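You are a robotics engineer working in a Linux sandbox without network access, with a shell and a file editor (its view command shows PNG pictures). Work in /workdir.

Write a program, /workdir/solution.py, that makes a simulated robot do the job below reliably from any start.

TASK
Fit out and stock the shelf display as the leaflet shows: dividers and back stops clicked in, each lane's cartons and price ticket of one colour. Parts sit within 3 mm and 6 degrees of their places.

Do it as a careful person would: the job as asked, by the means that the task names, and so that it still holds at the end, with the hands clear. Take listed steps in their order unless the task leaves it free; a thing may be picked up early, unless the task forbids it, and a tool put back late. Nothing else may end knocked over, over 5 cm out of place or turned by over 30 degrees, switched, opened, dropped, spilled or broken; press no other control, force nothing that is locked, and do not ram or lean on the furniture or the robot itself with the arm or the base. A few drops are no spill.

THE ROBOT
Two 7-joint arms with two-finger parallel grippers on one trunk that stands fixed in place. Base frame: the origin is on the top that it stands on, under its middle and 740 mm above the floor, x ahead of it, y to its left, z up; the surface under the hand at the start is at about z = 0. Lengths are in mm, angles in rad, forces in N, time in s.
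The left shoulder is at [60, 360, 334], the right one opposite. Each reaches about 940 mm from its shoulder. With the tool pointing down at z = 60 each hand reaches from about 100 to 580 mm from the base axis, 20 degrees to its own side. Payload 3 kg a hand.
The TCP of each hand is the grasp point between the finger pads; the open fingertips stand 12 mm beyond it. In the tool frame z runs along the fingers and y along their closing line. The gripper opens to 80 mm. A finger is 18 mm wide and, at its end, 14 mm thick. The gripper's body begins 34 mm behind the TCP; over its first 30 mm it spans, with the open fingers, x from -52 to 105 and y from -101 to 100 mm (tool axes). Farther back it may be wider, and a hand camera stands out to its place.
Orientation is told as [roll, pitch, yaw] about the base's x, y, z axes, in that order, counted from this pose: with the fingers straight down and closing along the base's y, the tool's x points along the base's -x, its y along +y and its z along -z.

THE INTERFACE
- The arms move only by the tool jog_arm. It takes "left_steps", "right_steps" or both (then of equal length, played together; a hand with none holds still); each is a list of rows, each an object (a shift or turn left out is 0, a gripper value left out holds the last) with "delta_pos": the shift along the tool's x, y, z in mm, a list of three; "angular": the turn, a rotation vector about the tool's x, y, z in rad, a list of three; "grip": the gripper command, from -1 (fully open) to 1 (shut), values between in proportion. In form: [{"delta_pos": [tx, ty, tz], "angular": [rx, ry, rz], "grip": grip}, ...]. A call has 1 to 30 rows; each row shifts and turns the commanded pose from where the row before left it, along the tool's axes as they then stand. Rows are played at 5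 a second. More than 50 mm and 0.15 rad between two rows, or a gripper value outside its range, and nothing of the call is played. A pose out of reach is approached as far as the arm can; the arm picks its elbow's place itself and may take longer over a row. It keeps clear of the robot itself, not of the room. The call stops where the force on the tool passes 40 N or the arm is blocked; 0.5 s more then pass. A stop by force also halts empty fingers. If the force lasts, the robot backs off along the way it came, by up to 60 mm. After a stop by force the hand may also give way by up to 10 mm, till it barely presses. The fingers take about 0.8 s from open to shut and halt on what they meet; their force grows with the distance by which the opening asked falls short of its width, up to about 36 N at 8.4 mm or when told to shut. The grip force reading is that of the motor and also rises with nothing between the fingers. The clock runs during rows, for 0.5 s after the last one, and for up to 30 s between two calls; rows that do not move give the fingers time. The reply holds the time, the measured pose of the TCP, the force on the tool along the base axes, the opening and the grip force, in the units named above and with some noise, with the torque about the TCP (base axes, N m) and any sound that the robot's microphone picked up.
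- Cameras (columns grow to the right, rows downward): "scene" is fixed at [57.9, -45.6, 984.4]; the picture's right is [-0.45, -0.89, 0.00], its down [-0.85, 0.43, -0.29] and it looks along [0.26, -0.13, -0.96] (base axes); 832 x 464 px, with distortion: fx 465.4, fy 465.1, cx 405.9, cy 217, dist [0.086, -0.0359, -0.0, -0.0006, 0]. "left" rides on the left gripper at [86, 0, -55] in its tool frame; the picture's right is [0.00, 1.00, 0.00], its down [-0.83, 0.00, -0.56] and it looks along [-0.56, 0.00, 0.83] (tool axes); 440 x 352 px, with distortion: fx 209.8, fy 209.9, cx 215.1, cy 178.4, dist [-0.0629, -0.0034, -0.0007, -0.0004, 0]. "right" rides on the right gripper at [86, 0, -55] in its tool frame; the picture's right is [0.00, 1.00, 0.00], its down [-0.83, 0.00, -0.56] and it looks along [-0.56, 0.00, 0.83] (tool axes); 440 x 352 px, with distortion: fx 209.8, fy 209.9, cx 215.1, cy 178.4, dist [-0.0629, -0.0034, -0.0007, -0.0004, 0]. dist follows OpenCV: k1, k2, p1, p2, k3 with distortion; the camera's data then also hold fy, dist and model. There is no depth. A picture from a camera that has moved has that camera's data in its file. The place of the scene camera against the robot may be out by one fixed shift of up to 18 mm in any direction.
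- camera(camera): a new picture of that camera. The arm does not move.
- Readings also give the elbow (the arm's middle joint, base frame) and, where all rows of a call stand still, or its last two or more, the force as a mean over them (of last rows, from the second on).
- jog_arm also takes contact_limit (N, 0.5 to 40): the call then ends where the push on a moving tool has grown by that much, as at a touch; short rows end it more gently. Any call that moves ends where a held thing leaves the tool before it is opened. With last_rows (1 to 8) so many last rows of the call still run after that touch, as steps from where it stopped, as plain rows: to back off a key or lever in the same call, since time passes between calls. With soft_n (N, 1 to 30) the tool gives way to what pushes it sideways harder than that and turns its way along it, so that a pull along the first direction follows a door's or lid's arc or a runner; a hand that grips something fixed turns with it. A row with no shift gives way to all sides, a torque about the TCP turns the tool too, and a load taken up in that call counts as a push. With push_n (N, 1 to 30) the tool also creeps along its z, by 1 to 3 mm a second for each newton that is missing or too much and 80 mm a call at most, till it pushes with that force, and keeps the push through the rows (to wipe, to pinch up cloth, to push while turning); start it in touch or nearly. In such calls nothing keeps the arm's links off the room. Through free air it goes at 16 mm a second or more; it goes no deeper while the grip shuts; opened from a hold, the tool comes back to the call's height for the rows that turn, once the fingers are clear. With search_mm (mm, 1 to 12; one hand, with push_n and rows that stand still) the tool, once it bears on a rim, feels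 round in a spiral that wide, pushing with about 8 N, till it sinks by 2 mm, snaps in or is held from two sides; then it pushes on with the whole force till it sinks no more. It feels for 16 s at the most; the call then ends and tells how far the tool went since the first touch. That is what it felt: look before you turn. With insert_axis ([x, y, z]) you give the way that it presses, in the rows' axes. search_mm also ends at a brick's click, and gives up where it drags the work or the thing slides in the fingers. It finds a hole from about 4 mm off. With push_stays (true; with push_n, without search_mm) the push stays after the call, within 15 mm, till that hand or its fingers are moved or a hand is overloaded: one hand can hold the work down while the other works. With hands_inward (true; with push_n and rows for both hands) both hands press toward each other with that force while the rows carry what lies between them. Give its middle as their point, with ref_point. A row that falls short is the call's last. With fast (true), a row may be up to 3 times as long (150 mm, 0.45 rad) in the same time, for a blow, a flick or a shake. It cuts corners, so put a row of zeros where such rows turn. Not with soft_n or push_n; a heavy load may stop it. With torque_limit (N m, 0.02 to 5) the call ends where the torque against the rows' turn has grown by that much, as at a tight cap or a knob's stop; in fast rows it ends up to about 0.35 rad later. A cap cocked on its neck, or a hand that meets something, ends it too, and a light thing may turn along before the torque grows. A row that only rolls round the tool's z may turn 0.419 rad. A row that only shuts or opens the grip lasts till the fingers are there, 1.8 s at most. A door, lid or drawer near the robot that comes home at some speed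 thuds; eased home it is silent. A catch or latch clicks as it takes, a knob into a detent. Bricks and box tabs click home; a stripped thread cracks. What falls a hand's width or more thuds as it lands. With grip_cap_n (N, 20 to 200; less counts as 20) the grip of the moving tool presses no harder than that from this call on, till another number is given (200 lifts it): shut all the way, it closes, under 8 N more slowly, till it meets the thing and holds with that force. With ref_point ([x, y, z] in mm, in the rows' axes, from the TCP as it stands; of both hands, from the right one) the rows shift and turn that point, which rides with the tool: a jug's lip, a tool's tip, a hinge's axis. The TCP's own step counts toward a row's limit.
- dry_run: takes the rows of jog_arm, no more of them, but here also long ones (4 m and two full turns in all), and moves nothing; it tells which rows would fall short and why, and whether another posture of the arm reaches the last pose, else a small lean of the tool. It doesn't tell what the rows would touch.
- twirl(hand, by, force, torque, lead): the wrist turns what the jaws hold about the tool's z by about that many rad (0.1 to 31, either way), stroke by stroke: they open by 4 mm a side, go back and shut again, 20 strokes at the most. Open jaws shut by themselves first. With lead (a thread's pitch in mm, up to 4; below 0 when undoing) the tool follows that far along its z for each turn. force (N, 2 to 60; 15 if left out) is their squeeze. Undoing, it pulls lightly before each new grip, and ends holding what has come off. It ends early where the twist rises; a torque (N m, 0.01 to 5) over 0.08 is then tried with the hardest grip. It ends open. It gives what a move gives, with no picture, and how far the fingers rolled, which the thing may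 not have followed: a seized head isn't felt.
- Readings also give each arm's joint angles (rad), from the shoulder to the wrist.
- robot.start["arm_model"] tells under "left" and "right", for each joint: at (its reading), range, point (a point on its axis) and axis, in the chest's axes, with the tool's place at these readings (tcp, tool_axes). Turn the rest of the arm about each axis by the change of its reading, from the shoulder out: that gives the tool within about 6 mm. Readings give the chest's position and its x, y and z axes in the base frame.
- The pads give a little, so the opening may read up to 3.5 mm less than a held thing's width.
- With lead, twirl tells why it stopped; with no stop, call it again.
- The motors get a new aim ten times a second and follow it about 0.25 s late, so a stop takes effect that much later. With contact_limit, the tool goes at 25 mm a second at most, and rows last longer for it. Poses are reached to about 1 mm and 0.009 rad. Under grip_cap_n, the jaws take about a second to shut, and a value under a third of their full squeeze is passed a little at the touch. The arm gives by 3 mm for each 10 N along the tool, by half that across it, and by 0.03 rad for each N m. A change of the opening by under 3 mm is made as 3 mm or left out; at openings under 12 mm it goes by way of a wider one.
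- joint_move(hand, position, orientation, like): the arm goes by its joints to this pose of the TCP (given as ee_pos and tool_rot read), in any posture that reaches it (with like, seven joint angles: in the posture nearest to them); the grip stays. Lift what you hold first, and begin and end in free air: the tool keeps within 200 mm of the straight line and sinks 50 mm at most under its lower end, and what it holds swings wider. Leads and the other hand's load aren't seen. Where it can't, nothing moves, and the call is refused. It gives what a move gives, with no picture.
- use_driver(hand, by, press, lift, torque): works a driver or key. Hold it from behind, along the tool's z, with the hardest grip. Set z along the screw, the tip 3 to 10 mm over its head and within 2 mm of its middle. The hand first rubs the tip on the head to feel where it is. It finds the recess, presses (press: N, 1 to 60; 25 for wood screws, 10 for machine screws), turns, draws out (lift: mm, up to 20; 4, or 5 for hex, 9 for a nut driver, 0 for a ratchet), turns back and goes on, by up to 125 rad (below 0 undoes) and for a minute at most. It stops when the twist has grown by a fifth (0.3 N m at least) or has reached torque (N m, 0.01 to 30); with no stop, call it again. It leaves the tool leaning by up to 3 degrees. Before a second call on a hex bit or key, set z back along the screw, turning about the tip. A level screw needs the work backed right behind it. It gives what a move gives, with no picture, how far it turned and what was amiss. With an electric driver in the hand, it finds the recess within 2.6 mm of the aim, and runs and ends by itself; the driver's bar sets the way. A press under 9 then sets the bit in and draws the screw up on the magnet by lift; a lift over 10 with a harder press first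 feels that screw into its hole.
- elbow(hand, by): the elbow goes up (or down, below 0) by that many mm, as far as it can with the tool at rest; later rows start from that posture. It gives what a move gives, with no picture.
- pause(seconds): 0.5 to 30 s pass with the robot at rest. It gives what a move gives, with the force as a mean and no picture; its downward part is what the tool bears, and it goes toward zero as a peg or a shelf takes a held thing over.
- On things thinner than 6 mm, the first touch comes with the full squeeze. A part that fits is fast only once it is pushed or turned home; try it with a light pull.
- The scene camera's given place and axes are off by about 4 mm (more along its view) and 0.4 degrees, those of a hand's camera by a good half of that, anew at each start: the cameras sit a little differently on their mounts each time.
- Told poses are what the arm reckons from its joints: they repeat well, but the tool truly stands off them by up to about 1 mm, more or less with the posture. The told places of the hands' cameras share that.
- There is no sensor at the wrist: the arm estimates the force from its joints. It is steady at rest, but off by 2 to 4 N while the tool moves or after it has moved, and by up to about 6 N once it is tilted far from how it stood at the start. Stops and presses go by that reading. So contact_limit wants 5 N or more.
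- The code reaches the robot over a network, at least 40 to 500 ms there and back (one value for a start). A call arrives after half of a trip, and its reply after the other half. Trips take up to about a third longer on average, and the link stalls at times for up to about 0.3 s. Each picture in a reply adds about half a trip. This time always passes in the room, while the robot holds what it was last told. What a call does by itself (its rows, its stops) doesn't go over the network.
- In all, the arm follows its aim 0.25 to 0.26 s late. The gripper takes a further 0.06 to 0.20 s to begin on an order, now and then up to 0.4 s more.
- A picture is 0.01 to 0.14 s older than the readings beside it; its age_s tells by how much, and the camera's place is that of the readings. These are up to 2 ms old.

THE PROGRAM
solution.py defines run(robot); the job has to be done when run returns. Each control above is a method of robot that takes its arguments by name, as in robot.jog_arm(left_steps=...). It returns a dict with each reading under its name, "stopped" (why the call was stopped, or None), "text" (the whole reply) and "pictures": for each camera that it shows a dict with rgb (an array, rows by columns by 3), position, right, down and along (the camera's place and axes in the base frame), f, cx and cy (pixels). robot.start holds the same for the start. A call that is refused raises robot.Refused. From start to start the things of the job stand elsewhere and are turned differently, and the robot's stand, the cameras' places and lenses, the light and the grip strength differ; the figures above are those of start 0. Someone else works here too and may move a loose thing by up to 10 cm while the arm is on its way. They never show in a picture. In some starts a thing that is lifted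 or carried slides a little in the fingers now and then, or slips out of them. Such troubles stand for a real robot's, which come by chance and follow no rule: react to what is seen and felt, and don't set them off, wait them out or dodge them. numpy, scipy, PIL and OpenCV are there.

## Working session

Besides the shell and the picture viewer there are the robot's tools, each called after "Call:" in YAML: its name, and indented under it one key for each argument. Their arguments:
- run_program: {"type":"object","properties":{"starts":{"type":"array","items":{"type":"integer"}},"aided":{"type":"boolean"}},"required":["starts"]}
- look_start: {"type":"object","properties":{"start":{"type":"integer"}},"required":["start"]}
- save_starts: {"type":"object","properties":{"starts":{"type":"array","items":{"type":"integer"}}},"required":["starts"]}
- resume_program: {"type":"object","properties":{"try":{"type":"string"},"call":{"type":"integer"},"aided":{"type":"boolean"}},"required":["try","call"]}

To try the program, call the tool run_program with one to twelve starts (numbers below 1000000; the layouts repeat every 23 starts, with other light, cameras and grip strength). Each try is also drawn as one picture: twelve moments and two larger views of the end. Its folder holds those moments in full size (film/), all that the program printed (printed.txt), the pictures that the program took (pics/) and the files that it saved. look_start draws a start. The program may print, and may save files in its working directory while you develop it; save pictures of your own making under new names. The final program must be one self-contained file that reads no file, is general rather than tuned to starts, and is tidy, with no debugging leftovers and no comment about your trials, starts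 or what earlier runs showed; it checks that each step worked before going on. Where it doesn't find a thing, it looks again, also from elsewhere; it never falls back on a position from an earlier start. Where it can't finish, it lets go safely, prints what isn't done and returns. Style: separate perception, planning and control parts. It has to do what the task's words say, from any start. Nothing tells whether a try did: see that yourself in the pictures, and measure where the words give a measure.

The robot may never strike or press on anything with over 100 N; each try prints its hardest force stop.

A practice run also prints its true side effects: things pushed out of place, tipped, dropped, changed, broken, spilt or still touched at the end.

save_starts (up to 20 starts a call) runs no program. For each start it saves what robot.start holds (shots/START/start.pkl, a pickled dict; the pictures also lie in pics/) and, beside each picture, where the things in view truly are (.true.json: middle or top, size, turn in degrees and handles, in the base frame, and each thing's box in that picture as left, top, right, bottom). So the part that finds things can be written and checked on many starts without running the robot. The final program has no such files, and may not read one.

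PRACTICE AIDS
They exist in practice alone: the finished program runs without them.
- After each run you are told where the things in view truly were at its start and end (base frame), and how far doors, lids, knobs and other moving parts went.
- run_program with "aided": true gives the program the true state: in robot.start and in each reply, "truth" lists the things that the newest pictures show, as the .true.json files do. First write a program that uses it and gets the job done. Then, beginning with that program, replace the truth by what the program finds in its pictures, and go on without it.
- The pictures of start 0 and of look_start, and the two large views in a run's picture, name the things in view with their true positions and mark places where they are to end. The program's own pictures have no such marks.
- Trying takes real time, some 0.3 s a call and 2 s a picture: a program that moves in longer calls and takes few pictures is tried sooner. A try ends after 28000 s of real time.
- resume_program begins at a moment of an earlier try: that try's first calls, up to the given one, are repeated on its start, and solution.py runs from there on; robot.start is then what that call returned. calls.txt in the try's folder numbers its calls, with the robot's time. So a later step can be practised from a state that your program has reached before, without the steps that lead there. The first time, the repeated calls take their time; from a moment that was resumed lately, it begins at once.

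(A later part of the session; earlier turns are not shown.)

```bash
cd /workdir && cat src/g_grasps.py src/g_routes.py src/g_tasks.py
```

```text
# =============================================================================
# PLANNING: grasps, and how a hand gets to a part or to its place
# =============================================================================

HEADROOM = 32.0  # how far a travelling hand or load stays above the parts
TAKING_PLAY = 2.5  # the least room between an open finger and a part that is to be taken
# Ways up from a grasp: the heading from the line away from the shoulder, the length along it, and the tool's outward lean.
SLANTS = [(0, 0, 0), (0, 70, 0), (0, 60, -0.35), (0, 70, 0.35), (0, 100, -0.6), (0, 130, 0.6), (np.pi, 70, 0),
          *[(turn, 70, lean) for lean in (0, -0.4) for turn in (1.3, -1.3)]]
PAD_POINTS = grid_of(np.arange(-8.5, 9), [0.0], np.arange(-2.5, 12))  # one to a square mm


@dataclass(eq=False)
class Grasp:
    """The tool's pose in a part's frame, and the part's width there. Only a firm grasp puts a part into its seat."""
    tool: np.ndarray
    width: float
    cost: float
    firm: bool


def pinches(kind, axis, width, tips, leans, cost=0.0, toward=-Z, skew=0.0, firm=True):
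    """Grasps with the fingertips at these points, leaning about their closing line by some degrees from a direction.

    Those that leave the pads too little to hold, or bring the palm against the part, are left out."""
    found = []
    for tip, lean, closing in itertools.product(tips, np.radians(leans), (axis, -axis)):
        along = rot_of(lean * axis) @ toward
        axes = np.column_stack([np.cross(closing, along), closing, along])
        tool = pose(np.array(tip) - FINGER_REACH * along, axes)
        held = (kind.boxes.distance(apply(tool, PAD_POINTS + (width / 2 - 0.5) * Y)).min(1) < 0).sum()
        if held >= 15 and PALM.at(tool).gap(kind.boxes) > 2:
            found.append(Grasp(pose(turn=rot_z(skew)) @ tool, width, cost + abs(lean) + 25 / held, firm))
    return found


def both_ways(*values):
    return sorted({side * value for value in values for side in (-1, 1)}, key=abs)


def flat_pinches(kind, axis, width, spot, normal):
    """Grasps of a flat part's edges, for when it lies on either face; the fingertips stay 0.7 mm over the bench."""
    depth = kind.size @ normal / 2 - 0.7
    return [grasp for side in (-1, 1) for grasp in
            pinches(kind, axis, width, [spot - side * depth * normal], [0], toward=-side * normal, firm=False)]


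def divider_grasps(kind):
    leans = both_ways(0, 15, 30, 40)
    return (pinches(kind, X, 7, [(0, 9, 31)], leans) + pinches(kind, X, 7, [(0, 28, 33), (0, -14, 27)], leans, 0.6)
            + pinches(kind, X, 7, [(0, 58, 34), (0, -45, 20)], both_ways(0, 10, 25), 1.0, firm=False)
            + flat_pinches(kind, Z, 50, np.array([0, 55, 25]), X))


def stop_grasps(kind):
    return (pinches(kind, Y, 4, [(0, -15, 42)], both_ways(0, 15, 30, 45))
            + pinches(kind, Y, 4, [(x, -15, 46) for x in (-9, 0, 9)], both_ways(0, 15, 30), 0.8)
            + pinches(kind, X, 36, [(0, y, 50) for y in (-20, -15, -10)], both_ways(0, 20), 1.0, firm=False)
            + pinches(kind, X, 36, [(0, y, 3) for y in (-4, 4, 9)], both_ways(0, 15, 30), toward=-Y, firm=False)
            + pinches(kind, X, 36, [(0, -9.3, 7.7)], [45], 1.0, toward=-Y, firm=False)
            + pinches(kind, X, 36, [(0, -2, 9)], (-10, -30, -50), toward=Y, firm=False)
            + [grasp for side in (-1, 1) for grasp in
               pinches(kind, Z, 6, [(6 * side, 7, 3)], [0], toward=-side * X, firm=False)])


def fence_grasps(kind):
    leans = both_ways(0, 8, 15, 30, 45)
    return (pinches(kind, Y, 3, [(0, 0, 21), (0, 0, 27)], leans)
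            + pinches(kind, Y, 3, [(x, 0, 25) for x in (-13, 13)], leans, 0.6)
            + pinches(kind, X, 44, [(0, 0, 24)], leans)
            + pinches(kind, X, 44, [(0, y, 30) for y in (-5, 0, 5)], leans, 0.4)
            + flat_pinches(kind, X, 44, np.array([0, 0, 10]), Y))


def carton_grasps(kind):
    leans = both_ways(0, 8, 15, 30, 45, 60)
    return (pinches(kind, X, 50, [(0, 0, z) for z in (60, 67, 71)], leans)
            + pinches(kind, X, 50, [(0, y, 68) for y in (-8, 8)], leans, 0.5)
            + pinches(kind, Y, 34, [(0, 0, 62), (0, 0, 69)], leans)
            + pinches(kind, Y, 34, [(x, 0, 64) for x in (-15, 15)], leans, 0.7)
            + [grasp for skew in both_ways(0.2, 0.4) for grasp in
               pinches(kind, Y, 34, [(x, 0, 62) for x in (-12, 12)], both_ways(15, 45), 2.5, skew=skew, firm=False)])


def ticket_grasps(kind):
    leans = both_ways(0, 4, 8, 14, 22, 30, 40, 50, 58)
    return (pinches(kind, X, 48, [(0, 0, 16), (0, 0, 22)], leans)
            + pinches(kind, X, 48, [(0, y, z) for y in (-4, 4) for z in (17, 22)], leans, 0.5)
            + pinches(kind, Y, 3, [(0, 0, 16)], both_ways(0, 15, 30))
            + flat_pinches(kind, X, 48, np.array([0, 0, 7]), Y))


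GRASPS = {DIVIDER: divider_grasps(DIVIDER), STOP: stop_grasps(STOP), FENCE: fence_grasps(FENCE),
          CARTON: carton_grasps(CARTON), TICKET: ticket_grasps(TICKET),
          HEADER: pinches(HEADER, Y, 4, [(0, 0, 106)], both_ways(0, 15, 30)),
          **{kind: pinches(kind, Y, kind.size[1], [(0, 0, max(1.5, kind.size[2] - 14))], [0]) for kind, _ in HANDLES}}


@dataclass
class Access:
    """How a hand gets down to a grasp: tool poses from over the `height` on, and postures for the first of them."""
    hand: str
    grasp: Grasp
    opening: float
    height: float
    tools: list
    joints: np.ndarray
    costs: np.ndarray

    @property
    def cost(self):
        return self.costs[0]


class Station:
    """A pose at which a part can be taken or left, with what stands round it.

    `rim` is the height of the socket or clip there, and `cost` that of the part's further way."""

    def __init__(self, place, part, where, cost=0.0, seat=None, rim=0.0):
        self.part, self.where, self.cost, self.seat, self.rim = part, where, cost, seat, rim
        self.room = place.room()
        self.fine = self.room + place.things([part]) + FOOT_ROOM
        self.coarse = self.room + place.things([part], fine=False)
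        self.spaces = {hand: Space(hand, self.coarse, PARKED) for hand in HANDS}
        self.finger_room = functools.cache(self._finger_room)
        self.postures = functools.cache(self._postures)
        self.access = functools.cache(self._access)

    def _finger_room(self, grasp):
        """The widest useful opening that fits there, and what the tightness costs."""
        tool = self.where @ grasp.tool
        palm_room = PALM.at(tool).gap(self.fine) if tool[2, 2] < -0.45 else 0
        if palm_room > 2:
            for play, room in ((7, 1.5), (5, 1.5), (3.5, 1.5), (TAKING_PLAY, 1), (1.6, 0)):
                opening = min(grasp.width + 2 * play + 24 * (not grasp.firm and self.part.kind is CARTON), FULL_OPENING)
                if finger_boxes(opening).at(tool).gap(self.fine) > room:
                    return opening, 1.0 / play + 1.5 * np.exp(-palm_room / 4)
        return 0.0, np.inf

    def _postures(self, hand, grasp):
        return self.spaces[hand].rated_postures([self.where @ grasp.tool], near_work=True)

    def least_cost(self, hand, grasp, taking):
        """A cost that the access with this hand and grasp will not fall below."""
        opening, tightness = self.finger_room(grasp) if grasp.firm or not self.seat else (0.0, np.inf)
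        if opening < grasp.width + 2 * TAKING_PLAY * taking:
            return np.inf
        return tightness + self.postures(hand, grasp)[1].min(initial=np.inf)

    def _ways_up(self, hand, grasp, opening):
        """Chains of tool poses: straight up, or else slanting off, as near the arm's own foot or at full stretch."""
        tool = self.where @ grasp.tool
        body = hand_boxes(opening) + self.part.kind.boxes.at(inverse(grasp.tool))
        outward = unit((tool[:3, 3] - SHOULDER[hand]) * (1, 1, 0))
        for (turn, length, lean), height in itertools.product(SLANTS, (TALLEST_PART, TALLEST_LOOSE)):
            top = moved(tool, np.concatenate([length * rot_z(turn) @ outward, lean * np.cross(Z, outward)]))
            top = shifted(top, (height + HEADROOM - body.at(top).corners()[..., 2].min()) * Z)
            lows = [[shifted(tool, low * Z)] for low in (35, 55, 85) if low < top[2, 3] - tool[2, 3]]
            detour = 0.003 * length + abs(lean) + 0.8 * (height < TALLEST_PART)
            yield height, [[tool, *low, top] for low in (lows if length else [[]])], detour

    def _is_free(self, tools, grasp, opening):
        load = self.part.kind.boxes.at(inverse(grasp.tool))
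        for tool in spaced(tools, 15)[1:]:
            aside = np.linalg.norm(tool[:2, 3] - tools[0][:2, 3]) > 1
            if (PALM.at(tool).gap(self.fine) < 2 + 3 * aside
                    or finger_boxes(opening).at(tool).gap(self.fine) < 4 * aside
                    or load.at(tool).gap(self.coarse if aside else self.room) < 1 + 5 * aside):
                return False
        return hand_boxes(opening).at(tools[-1]).gap(self.fine) > 15

    def _access(self, hand, grasp):
        opening, tightness = self.finger_room(grasp)
        start, least = self.postures(hand, grasp)
        found = []
        for height, chains, detour in self._ways_up(hand, grasp, opening):
            for tools in chains:
                joints, costs = self.spaces[hand].rated_postures(spaced(tools, 50), near_work=True, start=start[:30:2])
                if not len(joints):
                    break
                if self._is_free(tools, grasp, opening):
                    found.append(Access(hand, grasp, opening, height, tools[::-1], joints, costs + tightness + detour))
                    break
            if found and (found[-1].cost < least[0] + tightness + 1.2 or len(found) > 2):
                break
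        return min(found, key=lambda access: access.cost, default=None)


# =============================================================================
# PLANNING: from where a part is to its place, by way of regrasps if need be
# =============================================================================

USUAL_COST = 1.3  # of an access
REGRASP_COST = 4.0
STAND_OFF = 70.0  # how far a hand stands back from the other before and after a handover


@dataclass
class Handover:
    """Where a part is passed on in the air, with the postures of the giving hand and of the one that stands off."""
    where: np.ndarray
    giver: np.ndarray
    taker: np.ndarray
    cost: float


@dataclass
class Carry:
    """A part's way from one station to another: in one grasp, or from hand to hand."""
    cost: float
    source: Station
    take: Access
    target: Station
    leave: Access
    handover: Handover = None


def cheapest(trials, limit=np.inf):
    """Each trial yields rising costs and at last its plan; the cheapest goes on, and those far on are favoured."""
    queue = [(0.0, 0, k, trial) for k, trial in enumerate(trials)]
    while queue:
        _, stage, k, trial = heapq.heappop(queue)
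        found = next(trial, np.inf)
        if not isinstance(found, float):
            return found
        if found < limit:
            heapq.heappush(queue, (found - 0.25 * stage, stage + 1, k, trial))
    return None


def accesses(cost, ends):
    """A trial of the accesses (station, hand, grasp, taking), quick checks first; returns the cost and the accesses."""
    costs, found = [USUAL_COST] * len(ends), []
    yield cost + sum(costs)
    for k, (station, hand, grasp, taking) in enumerate(ends):
        costs[k] = float(station.least_cost(hand, grasp, taking))
        yield cost + sum(costs)
    for k, (station, hand, grasp, _) in enumerate(ends):
        found.append(station.access(hand, grasp))
        costs[k] = float(found[-1].cost) if found[-1] else np.inf
        yield cost + sum(costs)
    return cost + sum(costs), found


def direct_trial(source, target, hand, grasp, backward):
    order = -1 if backward else 1
    ends = [(source, hand, grasp, True), (target, hand, grasp, False)]
    cost, found = yield from accesses(grasp.cost + target.cost, ends[::order])
    take, leave = found[::order]
    yield Carry(cost, source, take, target, leave)


def backed(tool, distance):
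    return tool @ pose(-distance * Z)


@functools.cache
def handover_room(given, taken):
    """The least gap between two hands that pass a part on in these grasps."""
    giver, taker = (hand_boxes(grasp.width + 14) for grasp in (given, taken))
    return min(min(giver.at(given.tool).gap(taker.at(backed(taken.tool, back))),
                   giver.at(backed(given.tool, back)).gap(taker.at(taken.tool))) for back in (0, 15, 35, STAND_OFF))


def find_handover(place, kind, hand, given, taken):
    """A handover from `hand` to the other, low over the bench, with both tools slanting down toward the part."""
    obstacles = place.room(TALLEST_PART)
    ahead, toward = given.tool[:3, 2], taken.tool[:3, 2]
    across = unit(ahead - toward) * (1 if hand == "right" else -1)
    up = -unit(ahead + toward)
    level = np.array([np.cross(across, up), across, up])
    hands = Boxes.joined(hand_boxes(grasp.width + 14).at(grasp.tool) for grasp in (given, taken)) + kind.boxes
    found = []
    for (x, y), yaw, tilt in itertools.product(((400, 0), (400, -120), (330, -50)), (0, 0.5, -0.5), (0, 0.4, -0.4)):
        where = pose((x, y, 0), rot_z(yaw) @ rot_y(tilt) @ level)
        where = shifted(where, (TALLEST_PART + HEADROOM + 10 - hands.at(where).corners()[..., 2].min()) * Z)
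        giving, taking = where @ given.tool, where @ taken.tool
        if hands.at(where).gap(obstacles) < 25:
            continue
        givers, first = Space(hand, obstacles, PARKED).rated_postures([backed(giving, STAND_OFF), giving], margin=15)
        if len(givers):
            takers, second = Space(other_hand(hand), obstacles, givers[0]).rated_postures(
                spaced([taking, backed(taking, STAND_OFF)], 35), near_work=True, margin=15)
            if len(takers):
                found.append(Handover(where, givers[0], takers[0], first[0] + second[0]))
                if found[-1].cost < 2:
                    break
    return min(found, key=lambda handover: handover.cost, default=None)


def passed_trial(place, source, target, hand, given, taken):
    ends = [(source, hand, given, True), (target, other_hand(hand), taken, False)]
    cost, (take, leave) = yield from accesses(REGRASP_COST + given.cost + taken.cost + target.cost + 1.0, ends)
    handover = handover_room(given, taken) > 6 and find_handover(place, source.part.kind, hand, given, taken)
    if handover:
        yield cost + handover.cost / 2 - 1.0
        yield Carry(cost + handover.cost / 2 - 1.0, source, take, target, leave, handover)


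def best_carry(place, source, targets, limit=np.inf, backward=False):
    """The cheapest carry to any of the targets. A part that lies may go from hand to hand, which sets it upright."""
    grasps = [grasp for grasp in GRASPS[source.part.kind] if (source.where @ grasp.tool)[2, 2] < -0.45]
    trials = [direct_trial(source, target, hand, grasp, backward) for target in targets for grasp in grasps
              for hand in HANDS]
    if not is_upright(source.where):
        upright = [grasp for grasp in GRASPS[source.part.kind] if grasp.firm and grasp.cost < 1.2]
        trials += [passed_trial(place, source, target, hand, given, taken) for target in targets for given in grasps
                   for taken in upright if is_upright(target.where) and given.tool[:3, 2] @ taken.tool[:3, 2] < 0.3
                   for hand in HANDS]
    return cheapest(trials, limit)


def best_access(station, taking, limit=np.inf):
    def trial(hand, grasp):
        _, (access,) = yield from accesses(grasp.cost, [(station, hand, grasp, taking)])
        yield access

    return cheapest((trial(hand, grasp) for grasp in GRASPS[station.part.kind] for hand in HANDS), limit)


def seat_stations(place, part, seat):
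    return [Station(place, part, place.base @ seat.pose @ like, 0.3 * k, seat, part.kind.rim)
            for k, like in enumerate(part.kind.likenesses)]


def bench_spots(place, part, count, away=()):
    """Free spots on the bench with the most room round them, preferring those that both hands reach."""
    spots = grid_of(np.arange(160, place.ahead - 110, 15.0), np.arange(place.right + 120, place.left(), 15.0), [8.0])
    around = place.room()[1:] + place.things([part], fine=False) + FOOT_ROOM
    room = around.distance(spots).min(-1) - part.kind.size[:2].max() / 2
    reach = np.array([np.linalg.norm((spots - SHOULDER[hand])[:, :2], axis=1) for hand in HANDS])
    awkward = (np.maximum(reach - 680, 0) + np.maximum(290 - reach, 0)).clip(0, 150).sum(0)
    merit = np.where(room > 20, np.minimum(room, 70) - 0.3 * awkward, -np.inf)
    for point in away:
        merit[np.linalg.norm((spots - point)[:, :2], axis=1) < 170] = -np.inf
    found = []
    while len(found) < count and merit.max(initial=-np.inf) > -np.inf:
        found.append(spots[merit.argmax(), :2])
        merit[np.linalg.norm(spots[:, :2] - found[-1], axis=1) < 100] = -np.inf
    return found


def bench_stations(place, part, rest, count, away=()):
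    """Spots on the bench for a part that rests on one of its faces."""
    rest = shifted(rest, -apply(rest, part.kind.middle) * (1, 1, 0))
    return [Station(place, part, flat_pose(*spot, yaw) @ rest) for spot in bench_spots(place, part, count, away)
            for yaw in np.arange(0, 2 * np.pi / len(part.kind.likenesses), np.pi / 4)]


def resting_stations(place, part):
    """Where a part can wait between two carries."""
    kind = part.kind
    lying = [] if is_upright(part.pose) else bench_stations(place, part, kind.rest_of(part.pose), 2)
    if kind in (CARTON, STOP):
        return lying + bench_stations(place, part, np.eye(4), 4)
    others = Boxes.joined(other.boxes() for other in place.parts if other is not part)
    clips = [Station(place, part, where @ stand @ like, 1.0, rim=CLIP_HEIGHT) for holder, where in place.holders()
             for held, stand in holder.poses() if held.size[:2].min() == kind.size[:2].min() for like in kind.likenesses]
    slots = [Station(place, part, place.base @ seat.pose @ like, rim=seat.kind.rim) for step in STEPS for seat in step
             if kind in (FENCE, TICKET) and seat.kind in (kind, TICKET) for like in kind.likenesses]
    return lying + [station for station in clips + slots if kind.boxes.at(station.where).gap(others) > 0
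                    and misplacement(kind, station.where, part.pose)[0] > 10]


def waypoints(place, part, targets, limit=np.inf):
    """Ever more resting stations from which a part gets on to the targets: in one carry, then in two."""
    waiting, ends = resting_stations(place, part), list(targets)
    for _ in range(2):
        onward = [(rest, best_carry(place, rest, ends, limit - REGRASP_COST - 2, backward=True)) for rest in waiting]
        waiting = [rest for rest, carry in onward if not carry]
        for rest, carry in onward:
            if carry:
                rest.cost += REGRASP_COST + carry.cost
                ends.append(rest)
        yield ends[len(targets):]


def route(place, part, seat, limit=np.inf):
    """The first carry of a part's cheapest way to its seat, with the cost of the whole way; None if there is none."""
    source, targets = Station(place, part, part.pose), seat_stations(place, part, seat)
    best = best_carry(place, source, targets, limit)
    limit = best.cost if best else limit
    if limit > REGRASP_COST + 5 and best_access(source, True) and any(best_access(end, False) for end in targets):
        for rests in waypoints(place, part, targets, limit):
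            best = best_carry(place, source, rests, limit) or best
            if best:
                break
    return best


# =============================================================================
# PLANNING: what to do next
# =============================================================================

LONGEST_DRAG, WIDEST_TURN = 42.0, 0.35  # the base stays well within 5 cm and 30 degrees of how it stood
DRAG_RADIUS = 106.0  # the mean lever of the base's friction on the bench


def next_carry(place, seats):
    """The next carry toward filling the seats: for the first seat that can be served, with the handiest part."""
    for seat in seats:
        best = None
        for part in place.candidates(seat):
            best = route(place, part, seat, best.cost if best else np.inf) or best
        if best:
            return best
    for seat in seats:
        for part in place.candidates(seat):
            carry = clearing_carry(place, part, seat)
            if carry:
                return carry
    return None


def clearing_carry(place, part, seat):
    """A carry that takes a loose part out of the way between another part and its seat."""
    points = [part.middle(), apply(place.base @ seat.pose, part.kind.middle)]

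    def distance(other):
        return min(np.linalg.norm(other.middle() - point) for point in points)

    near = sorted((other for other in place.parts if other is not part and not other.seat
                   and other.kind in (CARTON, STOP) and distance(other) < 190), key=distance)
    if near and route(place.without(near), part, seat):
        culprits = (other for other in near if route(place.without([other]), part, seat))
        for other in itertools.chain(culprits, near):
            spots = bench_stations(place, other, other.kind.rest_of(other.pose), 4, points)
            carry = best_carry(place, Station(place, other, other.pose), spots)
            if carry:
                return carry
    return None


def early_carry(place, seats, later_seats):
    """A carry that rescues a part for later seats, if filling these seats would leave no room to take it."""
    later = place.filled(seats)
    for seat in later_seats:
        for part in later.candidates(seat):
            bare = later.without([other for other in later.parts if other.kind is CARTON and not other.seat
                                  and other is not part])
            near = BASE_BULK.at(place.base).distance(part.middle()).min() < 150
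            if part.kind is seats[0].kind or not near or best_access(Station(bare, part, part.pose), True, 7.0):
                continue
            for rests in waypoints(later, part, seat_stations(bare, part, seat)):
                rests = [Station(place, part, rest.where, rest.cost, rim=rest.rim) for rest in rests
                         if part.kind.boxes.at(rest.where).gap(place.things([part])) > -1]
                carry = best_carry(place, Station(place, part, part.pose), rests)
                if carry:
                    return carry
    return None


def crampedness(base):
    """By how many mm the seats of a base at this pose stand too near to an arm's foot for an easy reach."""
    seats = [seat for step in STEPS for seat in step]
    points = apply(base, [seat.pose[:3, 3] for seat in seats])
    distance = np.min([np.linalg.norm((points - SHOULDER[hand])[:, :2], axis=1) for hand in HANDS], 0)
    return np.linalg.norm(np.maximum([205 + 25 * (seat.pose[1, 3] < -30) for seat in seats] - distance, 0))


def dragged(base, point, shift, steps=10):
    """The poses that the base slides through when one of its points is drawn along a straight line."""
    poses = [base]
    for _ in range(steps):
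        lever = poses[-1][:3, :3] @ point * (1, 1, 0)
        turn = np.cross(lever, shift / steps) / (DRAG_RADIUS ** 2 + lever @ lever)
        poses.append(moved(poses[-1], np.concatenate([shift / steps, turn]), apply(poses[-1], point)))
    return poses


def base_drag(place, home):
    """A grasp on the base, and the poses through which to slide it clear of an arm's foot; None if that won't help."""
    around = place.room()[1:] + place.without([], base=True).things()
    room = min(BASE_BOXES[:1].at(place.base).gap(around), 6.0) - 0.5
    options = []
    for (kind, spot), heading, length in itertools.product(HANDLES, np.arange(24) * np.pi / 12, range(20, 81, 10)):
        poses = dragged(place.base, spot[:3, 3], length * rot_z(heading) @ X)
        distance, angle = apart(home, poses[-1])
        if distance < LONGEST_DRAG and angle < WIDEST_TURN:
            options.append((crampedness(poses[-1]) + 0.1 * length + 20 * angle, kind, spot, poses))
    for cost, kind, spot, poses in sorted(options, key=lambda option: option[0]):
        if cost > crampedness(place.base) - 15:
            break
        if min(BASE_BOXES[:1].at(where).gap(around) for where in poses[2::2]) > room:
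            handle, after = Part(kind, kind.colours[0], place.base @ spot), copy.copy(place)
            after.base = poses[-1]
            carry = best_carry(place, Station(place, handle, handle.pose), [Station(after, handle, after.base @ spot)], 6.0)
            if carry:
                return carry, poses
    return None
```

```bash
cd /workdir && cat src/h_rig.py src/i_arms.py dev/p20.py dev/p18.py dev/hook.py dev/load.py dev/feas.py dev/why.py dev/embed.py
```

```text
# =============================================================================
# CONTROL: the robot's calls
# =============================================================================

class Setback(Exception):
    """A step did not work out; the job looks again and goes on from what it sees."""


class Rig:
    """The robot's controls in terms of poses, with its latest readings."""

    def __init__(self, robot):
        self.robot, self.reply = robot, robot.start
        self.aim = {hand: self.tool(hand) for hand in HANDS}
        self.told_mount = {hand: inverse(self.tool(hand)) @ View(robot.start["pictures"][hand]).camera
                           for hand in HANDS}
        self.mount = dict(self.told_mount)

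    def joints(self, hand):
        return np.array(self.reply[hand + "_joint angles"], float)

    def tool(self, hand):
        turn = Rotation.from_euler("xyz", self.reply[hand + "_tool_rot"]).as_matrix() @ TOOL_DOWN
        return pose(self.reply[hand + "_ee_pos"], turn)

    def opening(self, hand):
        return float(self.reply[hand + "_finger_gap"])

    def force(self, hand):
        return np.array(self.reply[hand + "_force"], float)

    def view(self, hand, picture):
        view = View(picture, hand, self.opening(hand), {side: self.joints(side) for side in HANDS})
        view.tool = view.camera @ inverse(self.told_mount[hand])
        view.mount_at(self.mount[hand])
        return view

    def look(self, hand):
        return self.view(hand, self.robot.camera(camera=hand)["pictures"][hand])

    def hop(self, hand, joints):
        """A short move by the joints; tells whether the robot took it on."""
        tool = tool_pose(hand, joints)
        angles = Rotation.from_matrix(tool[:3, :3] @ TOOL_DOWN).as_euler("xyz")
        try:
            self.reply = self.robot.joint_move(hand=hand, position=tool[:3, 3].tolist(), orientation=angles.tolist(),
                                               like=joints.tolist())
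        except self.robot.Refused:
            return False
        self.aim[hand] = self.tool(hand) if self.reply["stopped"] else tool
        if self.reply["stopped"]:
            raise Setback(f"the {hand} arm was stopped: {self.reply['stopped']}")
        return True

    def jog(self, hand, *tools, step=10.0, rest=0, **limits):
        """Moves the tool along straight lines by `step` mm a row, and tells whether it got there."""
        chain = spaced([self.aim[hand], *tools], step)
        chain += chain[-1:] * rest
        for first in range(0, len(chain) - 1, 30):
            some = chain[first:first + 31]
            self.reply = self.robot.jog_arm(**{hand + "_steps": rows_along(some)}, **limits)
            self.aim[hand] = some[-1]
            if self.reply["stopped"] or "push_n" in limits:
                here = self.tool(hand)
                on_line = "row's line" in (self.reply["stopped"] or "")
                self.aim[hand] = min(spaced(some, 0.2), key=lambda tool: apart(tool, here)[0]) if on_line else here
            if self.reply["stopped"]:
                return False
        return True

    def corrected(self, hand, tool):
        """What to aim at to reach a tool pose, given by how much the arm now lags behind its aim."""
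        aim, here = self.aim[hand], self.tool(hand)
        return pose(tool[:3, 3] + aim[:3, 3] - here[:3, 3], aim[:3, :3] @ here[:3, :3].T @ tool[:3, :3])

    def set_fingers(self, hand, opening, **limits):
        command = float(np.clip(1 - 2 * opening / FULL_OPENING, -1, 1))
        self.reply = self.robot.jog_arm(**{hand + "_steps": [{"grip": command}]}, **limits)


def rows_along(tools):
    changes = [inverse(a) @ b for a, b in zip(tools, tools[1:])]
    return [{"delta_pos": change[:3, 3].tolist(), "angular": rotvec_of(change[:3, :3]).tolist()} for change in changes]


# =============================================================================
# CONTROL: moving through free space and looking round
# =============================================================================

SURVEY_HEIGHT = 410.0
LONGEST_HOP = 520.0


class Arms:
    """Moves one arm at a time round what is known of the workplace."""

    def __init__(self, rig, place):
        self.rig, self.place = rig, place
        self.rng = np.random.default_rng(0)

    def space(self, hand, height=TALLEST_PART, without=(), load=None, other=None):
        obstacles = self.place.room(height) + self.place.things(without, fine=False)
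        return Space(hand, obstacles, self.rig.joints(other_hand(hand)) if other is None else other, load)

    def go(self, space, joints):
        way = space.way(self.rig.joints(space.hand), joints, self.rng)
        if way is None:
            raise Setback(f"the {space.hand} arm finds no free way")
        for goal in way:
            start = self.rig.joints(space.hand)
            count = int(np.ceil(np.linalg.norm((goal - start) * JOINT_SWEEP) / LONGEST_HOP))
            for k in range(count):
                self._hop(space.hand, start + (goal - start) * (k + 1) / count)

    def _hop(self, hand, joints, halvings=2):
        if not self.rig.hop(hand, joints):
            if not halvings:
                raise Setback(f"a move of the {hand} arm was refused")
            self._hop(hand, (self.rig.joints(hand) + joints) / 2, halvings - 1)
            self._hop(hand, joints, halvings - 1)

    def rise(self, hand, height):
        """Draws the hand straight up, as far as that is within easy reach."""
        tool, joints = self.rig.aim[hand], self.rig.joints(hand)
        for _ in range(int(np.ceil((height - tool[2, 3]) / 20))):
            joints, reached = follow(hand, joints, shifted(tool, 20 * Z))
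            if not reached or limit_margin(joints) < 0.03:
                break
            tool = shifted(tool, 20 * Z)
        if tool is not self.rig.aim[hand]:
            self.rig.jog(hand, tool, step=20)

    def park(self, hand):
        if np.abs(self.rig.joints(hand) - PARKED).max() > 0.15:
            self.rise(hand, TALLEST_PART + 50)
            self.go(self.space(hand), PARKED)

    def look_from(self, hands, cameras):
        """A picture from the first of the camera poses that one of the hands can take, or None."""
        spaces = [self.space(hand, other=PARKED) for hand in hands]
        for camera, space in itertools.product(cameras, spaces):
            hand = space.hand
            joints, cost = space.rated_postures([camera @ inverse(self.rig.mount[hand])], margin=15)
            if len(joints) and cost[0] < 4:
                self.park(other_hand(hand))
                self.rise(hand, TALLEST_PART + 50)
                effort = np.linalg.norm((joints - self.rig.joints(hand)) * JOINT_SWEEP, axis=1) / 1000
                self.go(space, joints[np.argmin(cost + effort)])
                return self.rig.look(hand)
        return None

    def look_round(self, point, distance, headings, hands=None):
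        """Pictures of a point from several sides."""
        hands = hands or nearest_hands(point[1])
        views = [self.look_from(hands, cameras_round(point, distance, heading)) for heading in headings]
        return [view for view in views if view]

    def sweep(self, columns):
        """Pictures of the bench from high up: along each column from the near side and from the far side."""
        views = []
        for hand in HANDS:
            mine = [y for y in columns if nearest_hands(y)[0] == hand]
            for x, y, heading in [(250, y, 0.0) for y in mine] + [(540, y, np.pi) for y in mine[::-1]]:
                cameras = [camera_pose((x + shift, y, SURVEY_HEIGHT), heading + turn, 0.35)
                           for shift in (0, 50, -50) for turn in (0, 0.4, -0.4)]
                views.append(self.look_from([hand], cameras))
        return [view for view in views if view]


def nearest_hands(y):
    return HANDS if y > -60 else HANDS[::-1]

import pickle
def run(robot):
    rig=Rig(robot); place=Workplace(); arms=Arms(rig,place)
    views=[rig.view(h,robot.start['pictures'][h]) for h in HANDS]
    rig.mount=calibrate(views,{v.hand:rough_mount(v,rig.told_mount[v.hand]) for v in views},[])
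    for v in views: v.mount_at(rig.mount[v.hand])
    place.note_walls(views)
    for h in HANDS: arms.rise(h,TALLEST+50)
    TAG[0]='sweep'
    views+=arms.sweep(place.right+np.linspace(950,190,4)); place.note_walls(views)
    print(place.ahead,place.right,place.read_survey(views))
    d=dict(place.__dict__); d['parts']=[(p.kind.name,p.colour,p.pose) for p in place.parts]
    pickle.dump(d,open('lay.pkl','wb'))

def P(T): return np.array([*T[:3,3],np.degrees(yaw_of(T)),np.degrees(np.arccos(min(T[2,2],1)))]).round(1)
def D(T): return np.array([*T[:3,3],*np.degrees(rotvec_of(T[:3,:3]))]).round(1)
def run(robot):
    rig=Rig(robot); place=Workplace(); arms=Arms(rig,place)
    K={k.name:k for k in (DIVIDER,STOP,FENCE,CARTON,TICKET,HEADER)}
    place.__dict__.update(SAVED); place.parts=[Part(K[k],c,T) for k,c,T in SAVED['parts']]
    views=[rig.view(h,robot.start['pictures'][h]) for h in HANDS]
    rig.mount=calibrate(views,{v.hand:rough_mount(v,rig.told_mount[v.hand]) for v in views},[])
    for h in HANDS: arms.rise(h,TALLEST+50)
    def say(tag,h): print(' ',tag,rig.reply['t'],'z %.1f'%rig.tool(h)[2,3],rig.force(h),'gap',rig.opening(h),rig.reply[h+'_gripper_force'],rig.reply['stopped'],[l for l in rig.reply['text'].split('\n') if 'sound' in l.lower() or 'click' in l.lower()])
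    done=[]
    for seat in [STEPS[0][1],STEPS[0][2],STEPS[1][0],STEPS[2][0],STEPS[3][0],STEPS[4][0],STEPS[5][0],STEPS[6][0]]:
        routes=[]
        for p in [p for p in place.parts if p.kind is seat.kind and (p.colour==seat.colour(place.lanes) or p.kind is TICKET) and p not in done]:
            src=Station(place,p,p.pose,True)
            routes+=[(src,Station(place,p,place.base@seat.pose@like,False),.3*k) for k,like in enumerate(p.kind.likenesses)]
        c=best_carry(routes)
        if c is None and seat.kind is TICKET: pass
        if c is None: print('no plan',seat.kind.name); continue
        part=c.source.part; h=c.take.hand; g=c.take.grasp; TAG[0]=part.name
        print(part.name,h,round(c.cost,1),D(g.tool),c.take.joints[0])
        arms.park(other_hand(h)); rig.set_fingers(h,c.take.opening,grip_cap_n=20 if part.kind in(CARTON,TICKET) else 200)
        arms.go(arms.space(h,True),c.take.joints[0])
        vs=[rig.look(h)]
        f=fit(part.edges,part.kind.boxes,part.pose,vs,(4,4,.05),others=place.things([part])); print('  top',D(inverse(part.pose)@f.pose),round(f.match,2),f.seen)
        up=part.kind.size[2]-(g.tool[2,3]-12)+12
        rig.jog(h,*c.take.tools[1:-1],shifted(f.pose@g.tool,up*Z),step=10)
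        vs.append(rig.look(h))
        f=fit(part.edges,part.kind.boxes,f.pose,vs,(3,3,.05),others=place.things([part])); print('  hov',D(inverse(part.pose)@f.pose),round(f.match,2),f.seen)
        part.pose=f.pose
        rig.jog(h,part.pose@g.tool,step=5,contact_limit=8); 0
        rig.set_fingers(h,0); say('shut',h)
        hold=inverse(rig.tool(h))@part.pose; rig.look(h)
        rig.jog(h,shifted(rig.aim[h],14*Z),step=3,contact_limit=30); 0
        rig.jog(h,*c.take.tools[-2::-1],step=10); 0
        rig.look(h)
        b=part.kind.boxes.at(hold); load=np.column_stack([b.corners().reshape(-1,3),np.full(8*len(b),8)])
        arms.go(arms.space(h,True,[part],load),c.leave.joints[0])
        vs=[rig.look(h)]
        seatpose=inverse(place.base)@c.target.where
        def others(): return place.things([part])[len(RACK.boxes())+len(TRAY.boxes())+len(BASE_BOXES):]+part.kind.boxes.at(rig.tool(h)@hold)
        f=fit(BASE_EDGES,BASE_BOXES,place.base,vs,(3,3,.02),others=others()); print('  base top',D(inverse(place.base)@f.pose),round(f.match,2),f.seen)
        rim=part.kind.rim
        rig.jog(h,*c.leave.tools[1:-1],shifted(f.pose@seatpose@inverse(hold),(rim+12)*Z),step=8)
        vs=[rig.look(h)]
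        f2=fit(BASE_EDGES,BASE_BOXES,f.pose,vs,(2,2,.02),others=others()); print('  base hov',D(inverse(place.base)@f2.pose),round(f2.match,2),f2.seen)
        f3=fit(part.edges,part.kind.boxes,vs[0].tool@hold,vs,(1.5,1.5,.02,1,.02,.02),ALL_MOVES); print('  inhand',D(inverse(vs[0].tool@hold)@f3.pose),round(f3.match,2))
        hold=inverse(vs[0].tool)@f3.pose
        goal=f2.pose@seatpose@inverse(hold); print('  goal z %.1f'%goal[2,3])
        def err(tag): print('  ',tag,D(inverse(f2.pose@seatpose)@rig.tool(h)@hold),rig.force(h),(rig.reply['stopped'] or '')[:18],rig.reply['text'].split('chest axes')[1].split('\n',1)[1:] if tag in('push','search') else [l for l in rig.reply['text'].split('\n') if 'sound' in l.lower() or 'click' in l.lower()])
        for up in (8,5,2.5):
            rig.jog(h,rig.corrected(h,shifted(goal,(rim+up)*Z)),step=2); err('over')
        rig.jog(h,rig.corrected(h,shifted(goal,-4*Z)),step=2,contact_limit=8); err('touch')
        if part.kind.clicks:
            rig.jog(h,rest=10,push_n=10); err('push')
            rig.jog(h,rest=10,push_n=20); err('push')
            rig.jog(h,rest=10,push_n=30); err('push')
        elif part.kind is not CARTON:
            rig.jog(h,rest=10,push_n=8); err('push')
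        rig.look(h)
        rig.set_fingers(h,c.leave.opening); 0
        rig.jog(h,*c.leave.tools[-2::-1],step=10); rig.look(h)
        part.pose=f2.pose@seatpose; done.append(part)
        for t in rig.reply.get('truth') or []:
            if np.linalg.norm(np.array(t['centre'])-part.middle())<15 or 'base' in t['name']: print('  truth',t['name'],t['centre'],t['yaw'],t.get('tilt'),part.middle())
    h='left'; TAG[0]='push'
    arms.park('right'); rig.set_fingers(h,0)
    for yaw in (np.pi,0,np.pi/2,-np.pi/2):
        T=place.base@pose((-66,-98-22,0)); T=pose((*T[:2,3],200),rot_z(yaw_of(place.base)+yaw)@TOOL_DOWN)
        sp=arms.space(h,True); q,cost=arms.space(h).rated_postures([T,shifted(T,-100*Z),shifted(T,-185*Z)],True)
        if len(q) and hand_boxes(0).at(shifted(T,-186*Z)+0).gap(place.things())>3 and PALM.at(shifted(T,-186*Z+place.base[:3,1]*20)).gap(place.things())>3: break
    arms.go(sp,q[0]); rig.jog(h,shifted(T,-150*Z)); rig.jog(h,shifted(T,-186*Z),step=3,contact_limit=8); say('beside',h)
    rig.jog(h,shifted(rig.aim[h],place.base[:3,1]*22),step=2,contact_limit=20); say('pushed',h); print(rig.tool(h)[:3,3],T[:3,3],yaw)
    rig.jog(h,shifted(rig.aim[h],-place.base[:3,1]*8),T); rig.look(h)


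import pickle as _pk, time as _tm, traceback as _tb
np.set_printoptions(precision=1,suppress=True,linewidth=170)
class _Rec:
    def __init__(s,r):
        s._r=r; s.start=r.start; s.Refused=r.Refused; s.last=r.start; s.shots=[]; s.n=0; s.log=[]
        if not all(h in (r.start.get('pictures') or {}) for h in HANDS):
            s.start=s.last=dict(r.pause(seconds=0.5)); s.start['pictures']={h:r.camera(camera=h)['pictures'][h] for h in HANDS}; s.n=3
        for h in HANDS: s._keep(h,s.start)
    def _keep(s,c,r):
        d=dict(r['pictures'][c]); d['rgb']=cv2.imencode('.png',d['rgb'])[1]; d.update(cam=c,truth=r.get('truth'),call=s.n,tag=TAG[0],read={k:v for k,v in s.last.items() if k not in('pictures','truth')}); s.shots.append(d)
    def __getattr__(s,k):
        f=getattr(s._r,k)
        def g(**a):
            try: r=f(**a)
            except s.Refused as e: print('refused',s.n,k,str(e)[:200],np.round(a.get('like',0),2)); raise
            s.n+=1
            if k=='camera': s._keep(a['camera'],r)
            elif k!='dry_run': s.last=r; s.log.append((s.n,k,a,{k:v for k,v in r.items() if k not in('pictures','truth')}))
            return r
        return g
TAG=['']
_run=run
def run(robot):
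    rec=_Rec(robot); t0=_tm.time(); c0=_tm.process_time()
    try: _run(rec)
    except Exception: print(_tb.format_exc()[-500:])
    finally:
        _pk.dump(rec.shots,open('shots.pkl','wb')); _pk.dump(rec.log,open('log.pkl','wb')); print('real %.0f cpu %.0f sim %.0f calls %d pics %d'%(_tm.time()-t0,_tm.process_time()-c0,rec.last['t'],rec.n,len(rec.shots)))
import glob,pickle,sys,time,json
_src=''.join(open(f).read() for f in sorted(glob.glob('/workdir/src/*.py')))
open('/tmp/_all.py','w').write(_src)
exec(compile(_src,'/tmp/_all.py','exec'))
np.set_printoptions(precision=2,suppress=True,linewidth=170)
def rundir(run): return glob.glob(f'/workdir/runs/{run:03d}_*')[0] if isinstance(run,int) else f'/workdir/runs/{run[0]:03d}_start{run[1]}'
def log(run): return pickle.load(open(rundir(run)+'/log.pkl','rb'))
def startof(run): return int(rundir(run).split('start')[-1].split('_')[0])
def shots(run):
    S=pickle.load(open(rundir(run)+'/shots.pkl','rb'))
    for s in S:
        if s['rgb'].ndim<3: s['rgb']=cv2.imdecode(s['rgb'],1)
    return S
def start(s): return pickle.load(open(f'/workdir/shots/{s}/start.pkl','rb'))
def toolof(rd,h): return pose(rd[h+'_ee_pos'],Rotation.from_euler('xyz',rd[h+'_tool_rot']).as_matrix()@TOOL_DOWN)
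class _R: pass
def rigof(st):
    r=_R(); r.start=st; return Rig(r)
def viewsof(run,calib=True,S=None,ncal=10):
    S=shots(run) if S is None else S
    if isinstance(run,int) and run<10: g=rigof(start(startof(run)))
    else: g=rigof({**S[0]['read'],'pictures':{'left':S[0],'right':S[1]}})
    V=[]
    for s in S:
        if s['cam']=='scene': continue
        g.reply=s['read']; v=g.view(s['cam'],s); v.truth=s['truth']; v.tag=s.get('tag'); v.call=s.get('call'); V.append(v)
    if calib:
        for h in HANDS:
            W=[v for v in V[:ncal] if v.hand==h and v.opening>60]
            if W: g.mount[h]=rough_mount(W[0],g.told_mount[h])
        g.mount=calibrate([v for v in V[:ncal] if v.opening>60],g.mount,[])
        for v in V: v.mount_at(g.mount[v.hand])
    return g,V
def save(ims,cols,name='/tmp/v.png'):
    ims=list(ims)
    H=max(i.shape[0] for i in ims);W=max(i.shape[1] for i in ims)
    ims=[np.pad(i,((0,H-i.shape[0]),(0,W-i.shape[1]),(0,0))) for i in ims]
    while len(ims)%cols: ims.append(np.zeros_like(ims[0]))
    cv2.imwrite(name,np.vstack([np.hstack(ims[i:i+cols]) for i in range(0,len(ims),cols)])[:,:,::-1])
def draw(v,trs=(),sc=3,crop=None,gain=1.3,text=None):
    im=cv2.resize((np.clip(v.rgb/255*gain,0,1)**.8*255).astype(np.uint8),None,fx=sc,fy=sc,interpolation=cv2.INTER_CUBIC)
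    for t in trs:
        for p,m in zip(t.pixel,t.matched()):
            cv2.circle(im,tuple(np.round(((p+.5)*sc-.5)*16).astype(int)),16 if sc>1.5 else 8,(0,255,0) if m>.4 else (255,0,0),-1,cv2.LINE_AA,4)
    if crop: im=im[int(max(crop[2],0)*sc):int(crop[3]*sc),int(max(crop[0],0)*sc):int(crop[1]*sc)]
    im=np.ascontiguousarray(im[::-1,::-1])
    if text is not None: cv2.putText(im,str(text),(4,16),0,.5,(255,255,0),1,cv2.LINE_AA)
    return im
def P(T): return None if T is None else np.array([*T[:3,3],np.degrees(yaw_of(T)),np.degrees(np.arccos(min(T[2,2],1)))]).round(1)
def D(T): return np.array([*T[:3,3],*np.degrees(rotvec_of(T[:3,:3]))]).round(2)
def layout(n):
    d=pickle.load(open(f'/workdir/dev/lay/{n}.pkl','rb')); W=Workplace(); K={k.name:k for k in (DIVIDER,STOP,FENCE,CARTON,TICKET,HEADER)}
    W.__dict__.update(d); W.parts=[Part(K[k],c,T) for k,c,T in d['parts']]; return W
exec(open('/workdir/dev/load.py').read())
def lean(a): return round(float(np.degrees(np.arccos(min(1,-a.tools[-1][2,2])))))
def fl(a): return ('F' if abs(a.joints[0][4])>1.7 else '')+('*' if len(a.tools)>2 else '')+('_' if a.height<100 else '')+(f"<{lean(a)}" if lean(a) else '')
def desc(c): return c.source.part.kind.name[0]+f"{c.take.cost+c.leave.cost+c.take.grasp.cost:.0f}"+c.take.hand[0]+(c.leave.hand[0] if c.handover else '')+fl(c.take)+'/'+fl(c.leave)
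def do(c):
    p=c.source.part; p.pose=c.target.where; p.seat=c.target.seat
if __name__=='__main__':
  for n in ([int(a) for a in sys.argv[2:]] or list(range(23)))[int(sys.argv[1])::2]:
    W=layout(n); out=[]; t=time.time(); N=0
    d=base_drag(W,W.base)
    if d: out.append(f"DRAG {crampedness(W.base):.0f}>{crampedness(d[1][-1]):.0f} {d[0].source.part.name[:6]} {D(inverse(W.base)@d[1][-1])[[0,1,5]].round()}"); W.base=d[1][-1]
    for k,step in enumerate(STEPS):
        for _ in range(4):
            c=early_carry(W,step,[s for st in STEPS[k+1:] for s in st])
            if not c: break
            out.append('[early '+desc(c)+']'); do(c); N+=1
        for _ in range(12):
            seats=[s for s in step if not any(p.seat is s for p in W.parts)]
            if not seats: break
            c=next_carry(W,seats)
            if not c:
                out.append('FAIL '+seats[0].kind.name+str([s.pose[0,3] for s in seats])); W=W.filled(seats); break
            if not c.target.seat: out.append('['+desc(c)+']')
            elif c.cost>5.5: out.append(desc(c))
            do(c); N+=1
    print(n,f'{time.time()-t:.0f}s N{N}',' '.join(out),flush=True)
def why(W,p,where=None,hands=HANDS,taking=True,top=12,grasps=None):
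    s=Station(W,p,p.pose if where is None else where); rows=[]
    for g in grasps or GRASPS[p.kind]:
        T=s.where@g.tool
        if T[2,2]>-.45: continue
        pal=PALM.at(T); gaps=[pal.gap(b) for b in (s.room,W.things([p]),FOOT_ROOM)]
        fg=finger_boxes(g.width+(5 if taking else 3.2)).at(T).gap(s.fine)
        for h in hands:
            Q=postures(h,T,144); sp=s.spaces[h]
            if not len(Q): continue
            c=sp.clearance(Q,True); k=c.argmax(); q=Q[k]
            pl=sphere_places(h,q); outer=(sp.link>=2)&(sp.link<7)
            rm=(sp.obstacles.distance(pl[outer]).min(-1)-sp.radius[outer]).min()
            acc=min(gaps)>2 and s.allows(g,taking) and s.least_cost(h,g)<np.inf and s.access(h,g)
            rows.append((min(min(gaps)-2,fg+3,c[k]-8),f"{h[0]} w{g.width} tip{apply(g.tool,(0,0,12)).round(0)} z{g.tool[:3,2].round(1)} x{T[:2,0].round(1)} palm room/things/foot {np.round(gaps)} fing {fg:.1f} arm {c[k]:.0f} (room {rm:.0f}) q{q.round(1)} {acc and round(acc.cost,1)}"))
    for r in sorted(rows,key=lambda r:-r[0])[:top]: print('  %.0f'%r[0],r[1])
def near(W,xy,kind): return min((p for p in W.parts if p.kind is kind),key=lambda p:np.linalg.norm(p.pose[:2,3]-xy))
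def built(W,steps):
    done=[]
    for step in STEPS[:steps]:
        for seat in step:
            p=next(p for p in W.parts if p.kind is seat.kind and p.colour==seat.colour(W.lanes) and p not in done); p.pose=W.base@seat.pose; done.append(p)
    return W
# python dev/embed.py FILE.pkl  -> prints code that defines SAVED
import sys,base64,zlib
print("\nimport pickle as _p,base64 as _b,zlib as _z\nSAVED=_p.loads(_z.decompress(_b.b64decode(%r)))"%base64.b64encode(zlib.compress(open(sys.argv[1],'rb').read())).decode())
```

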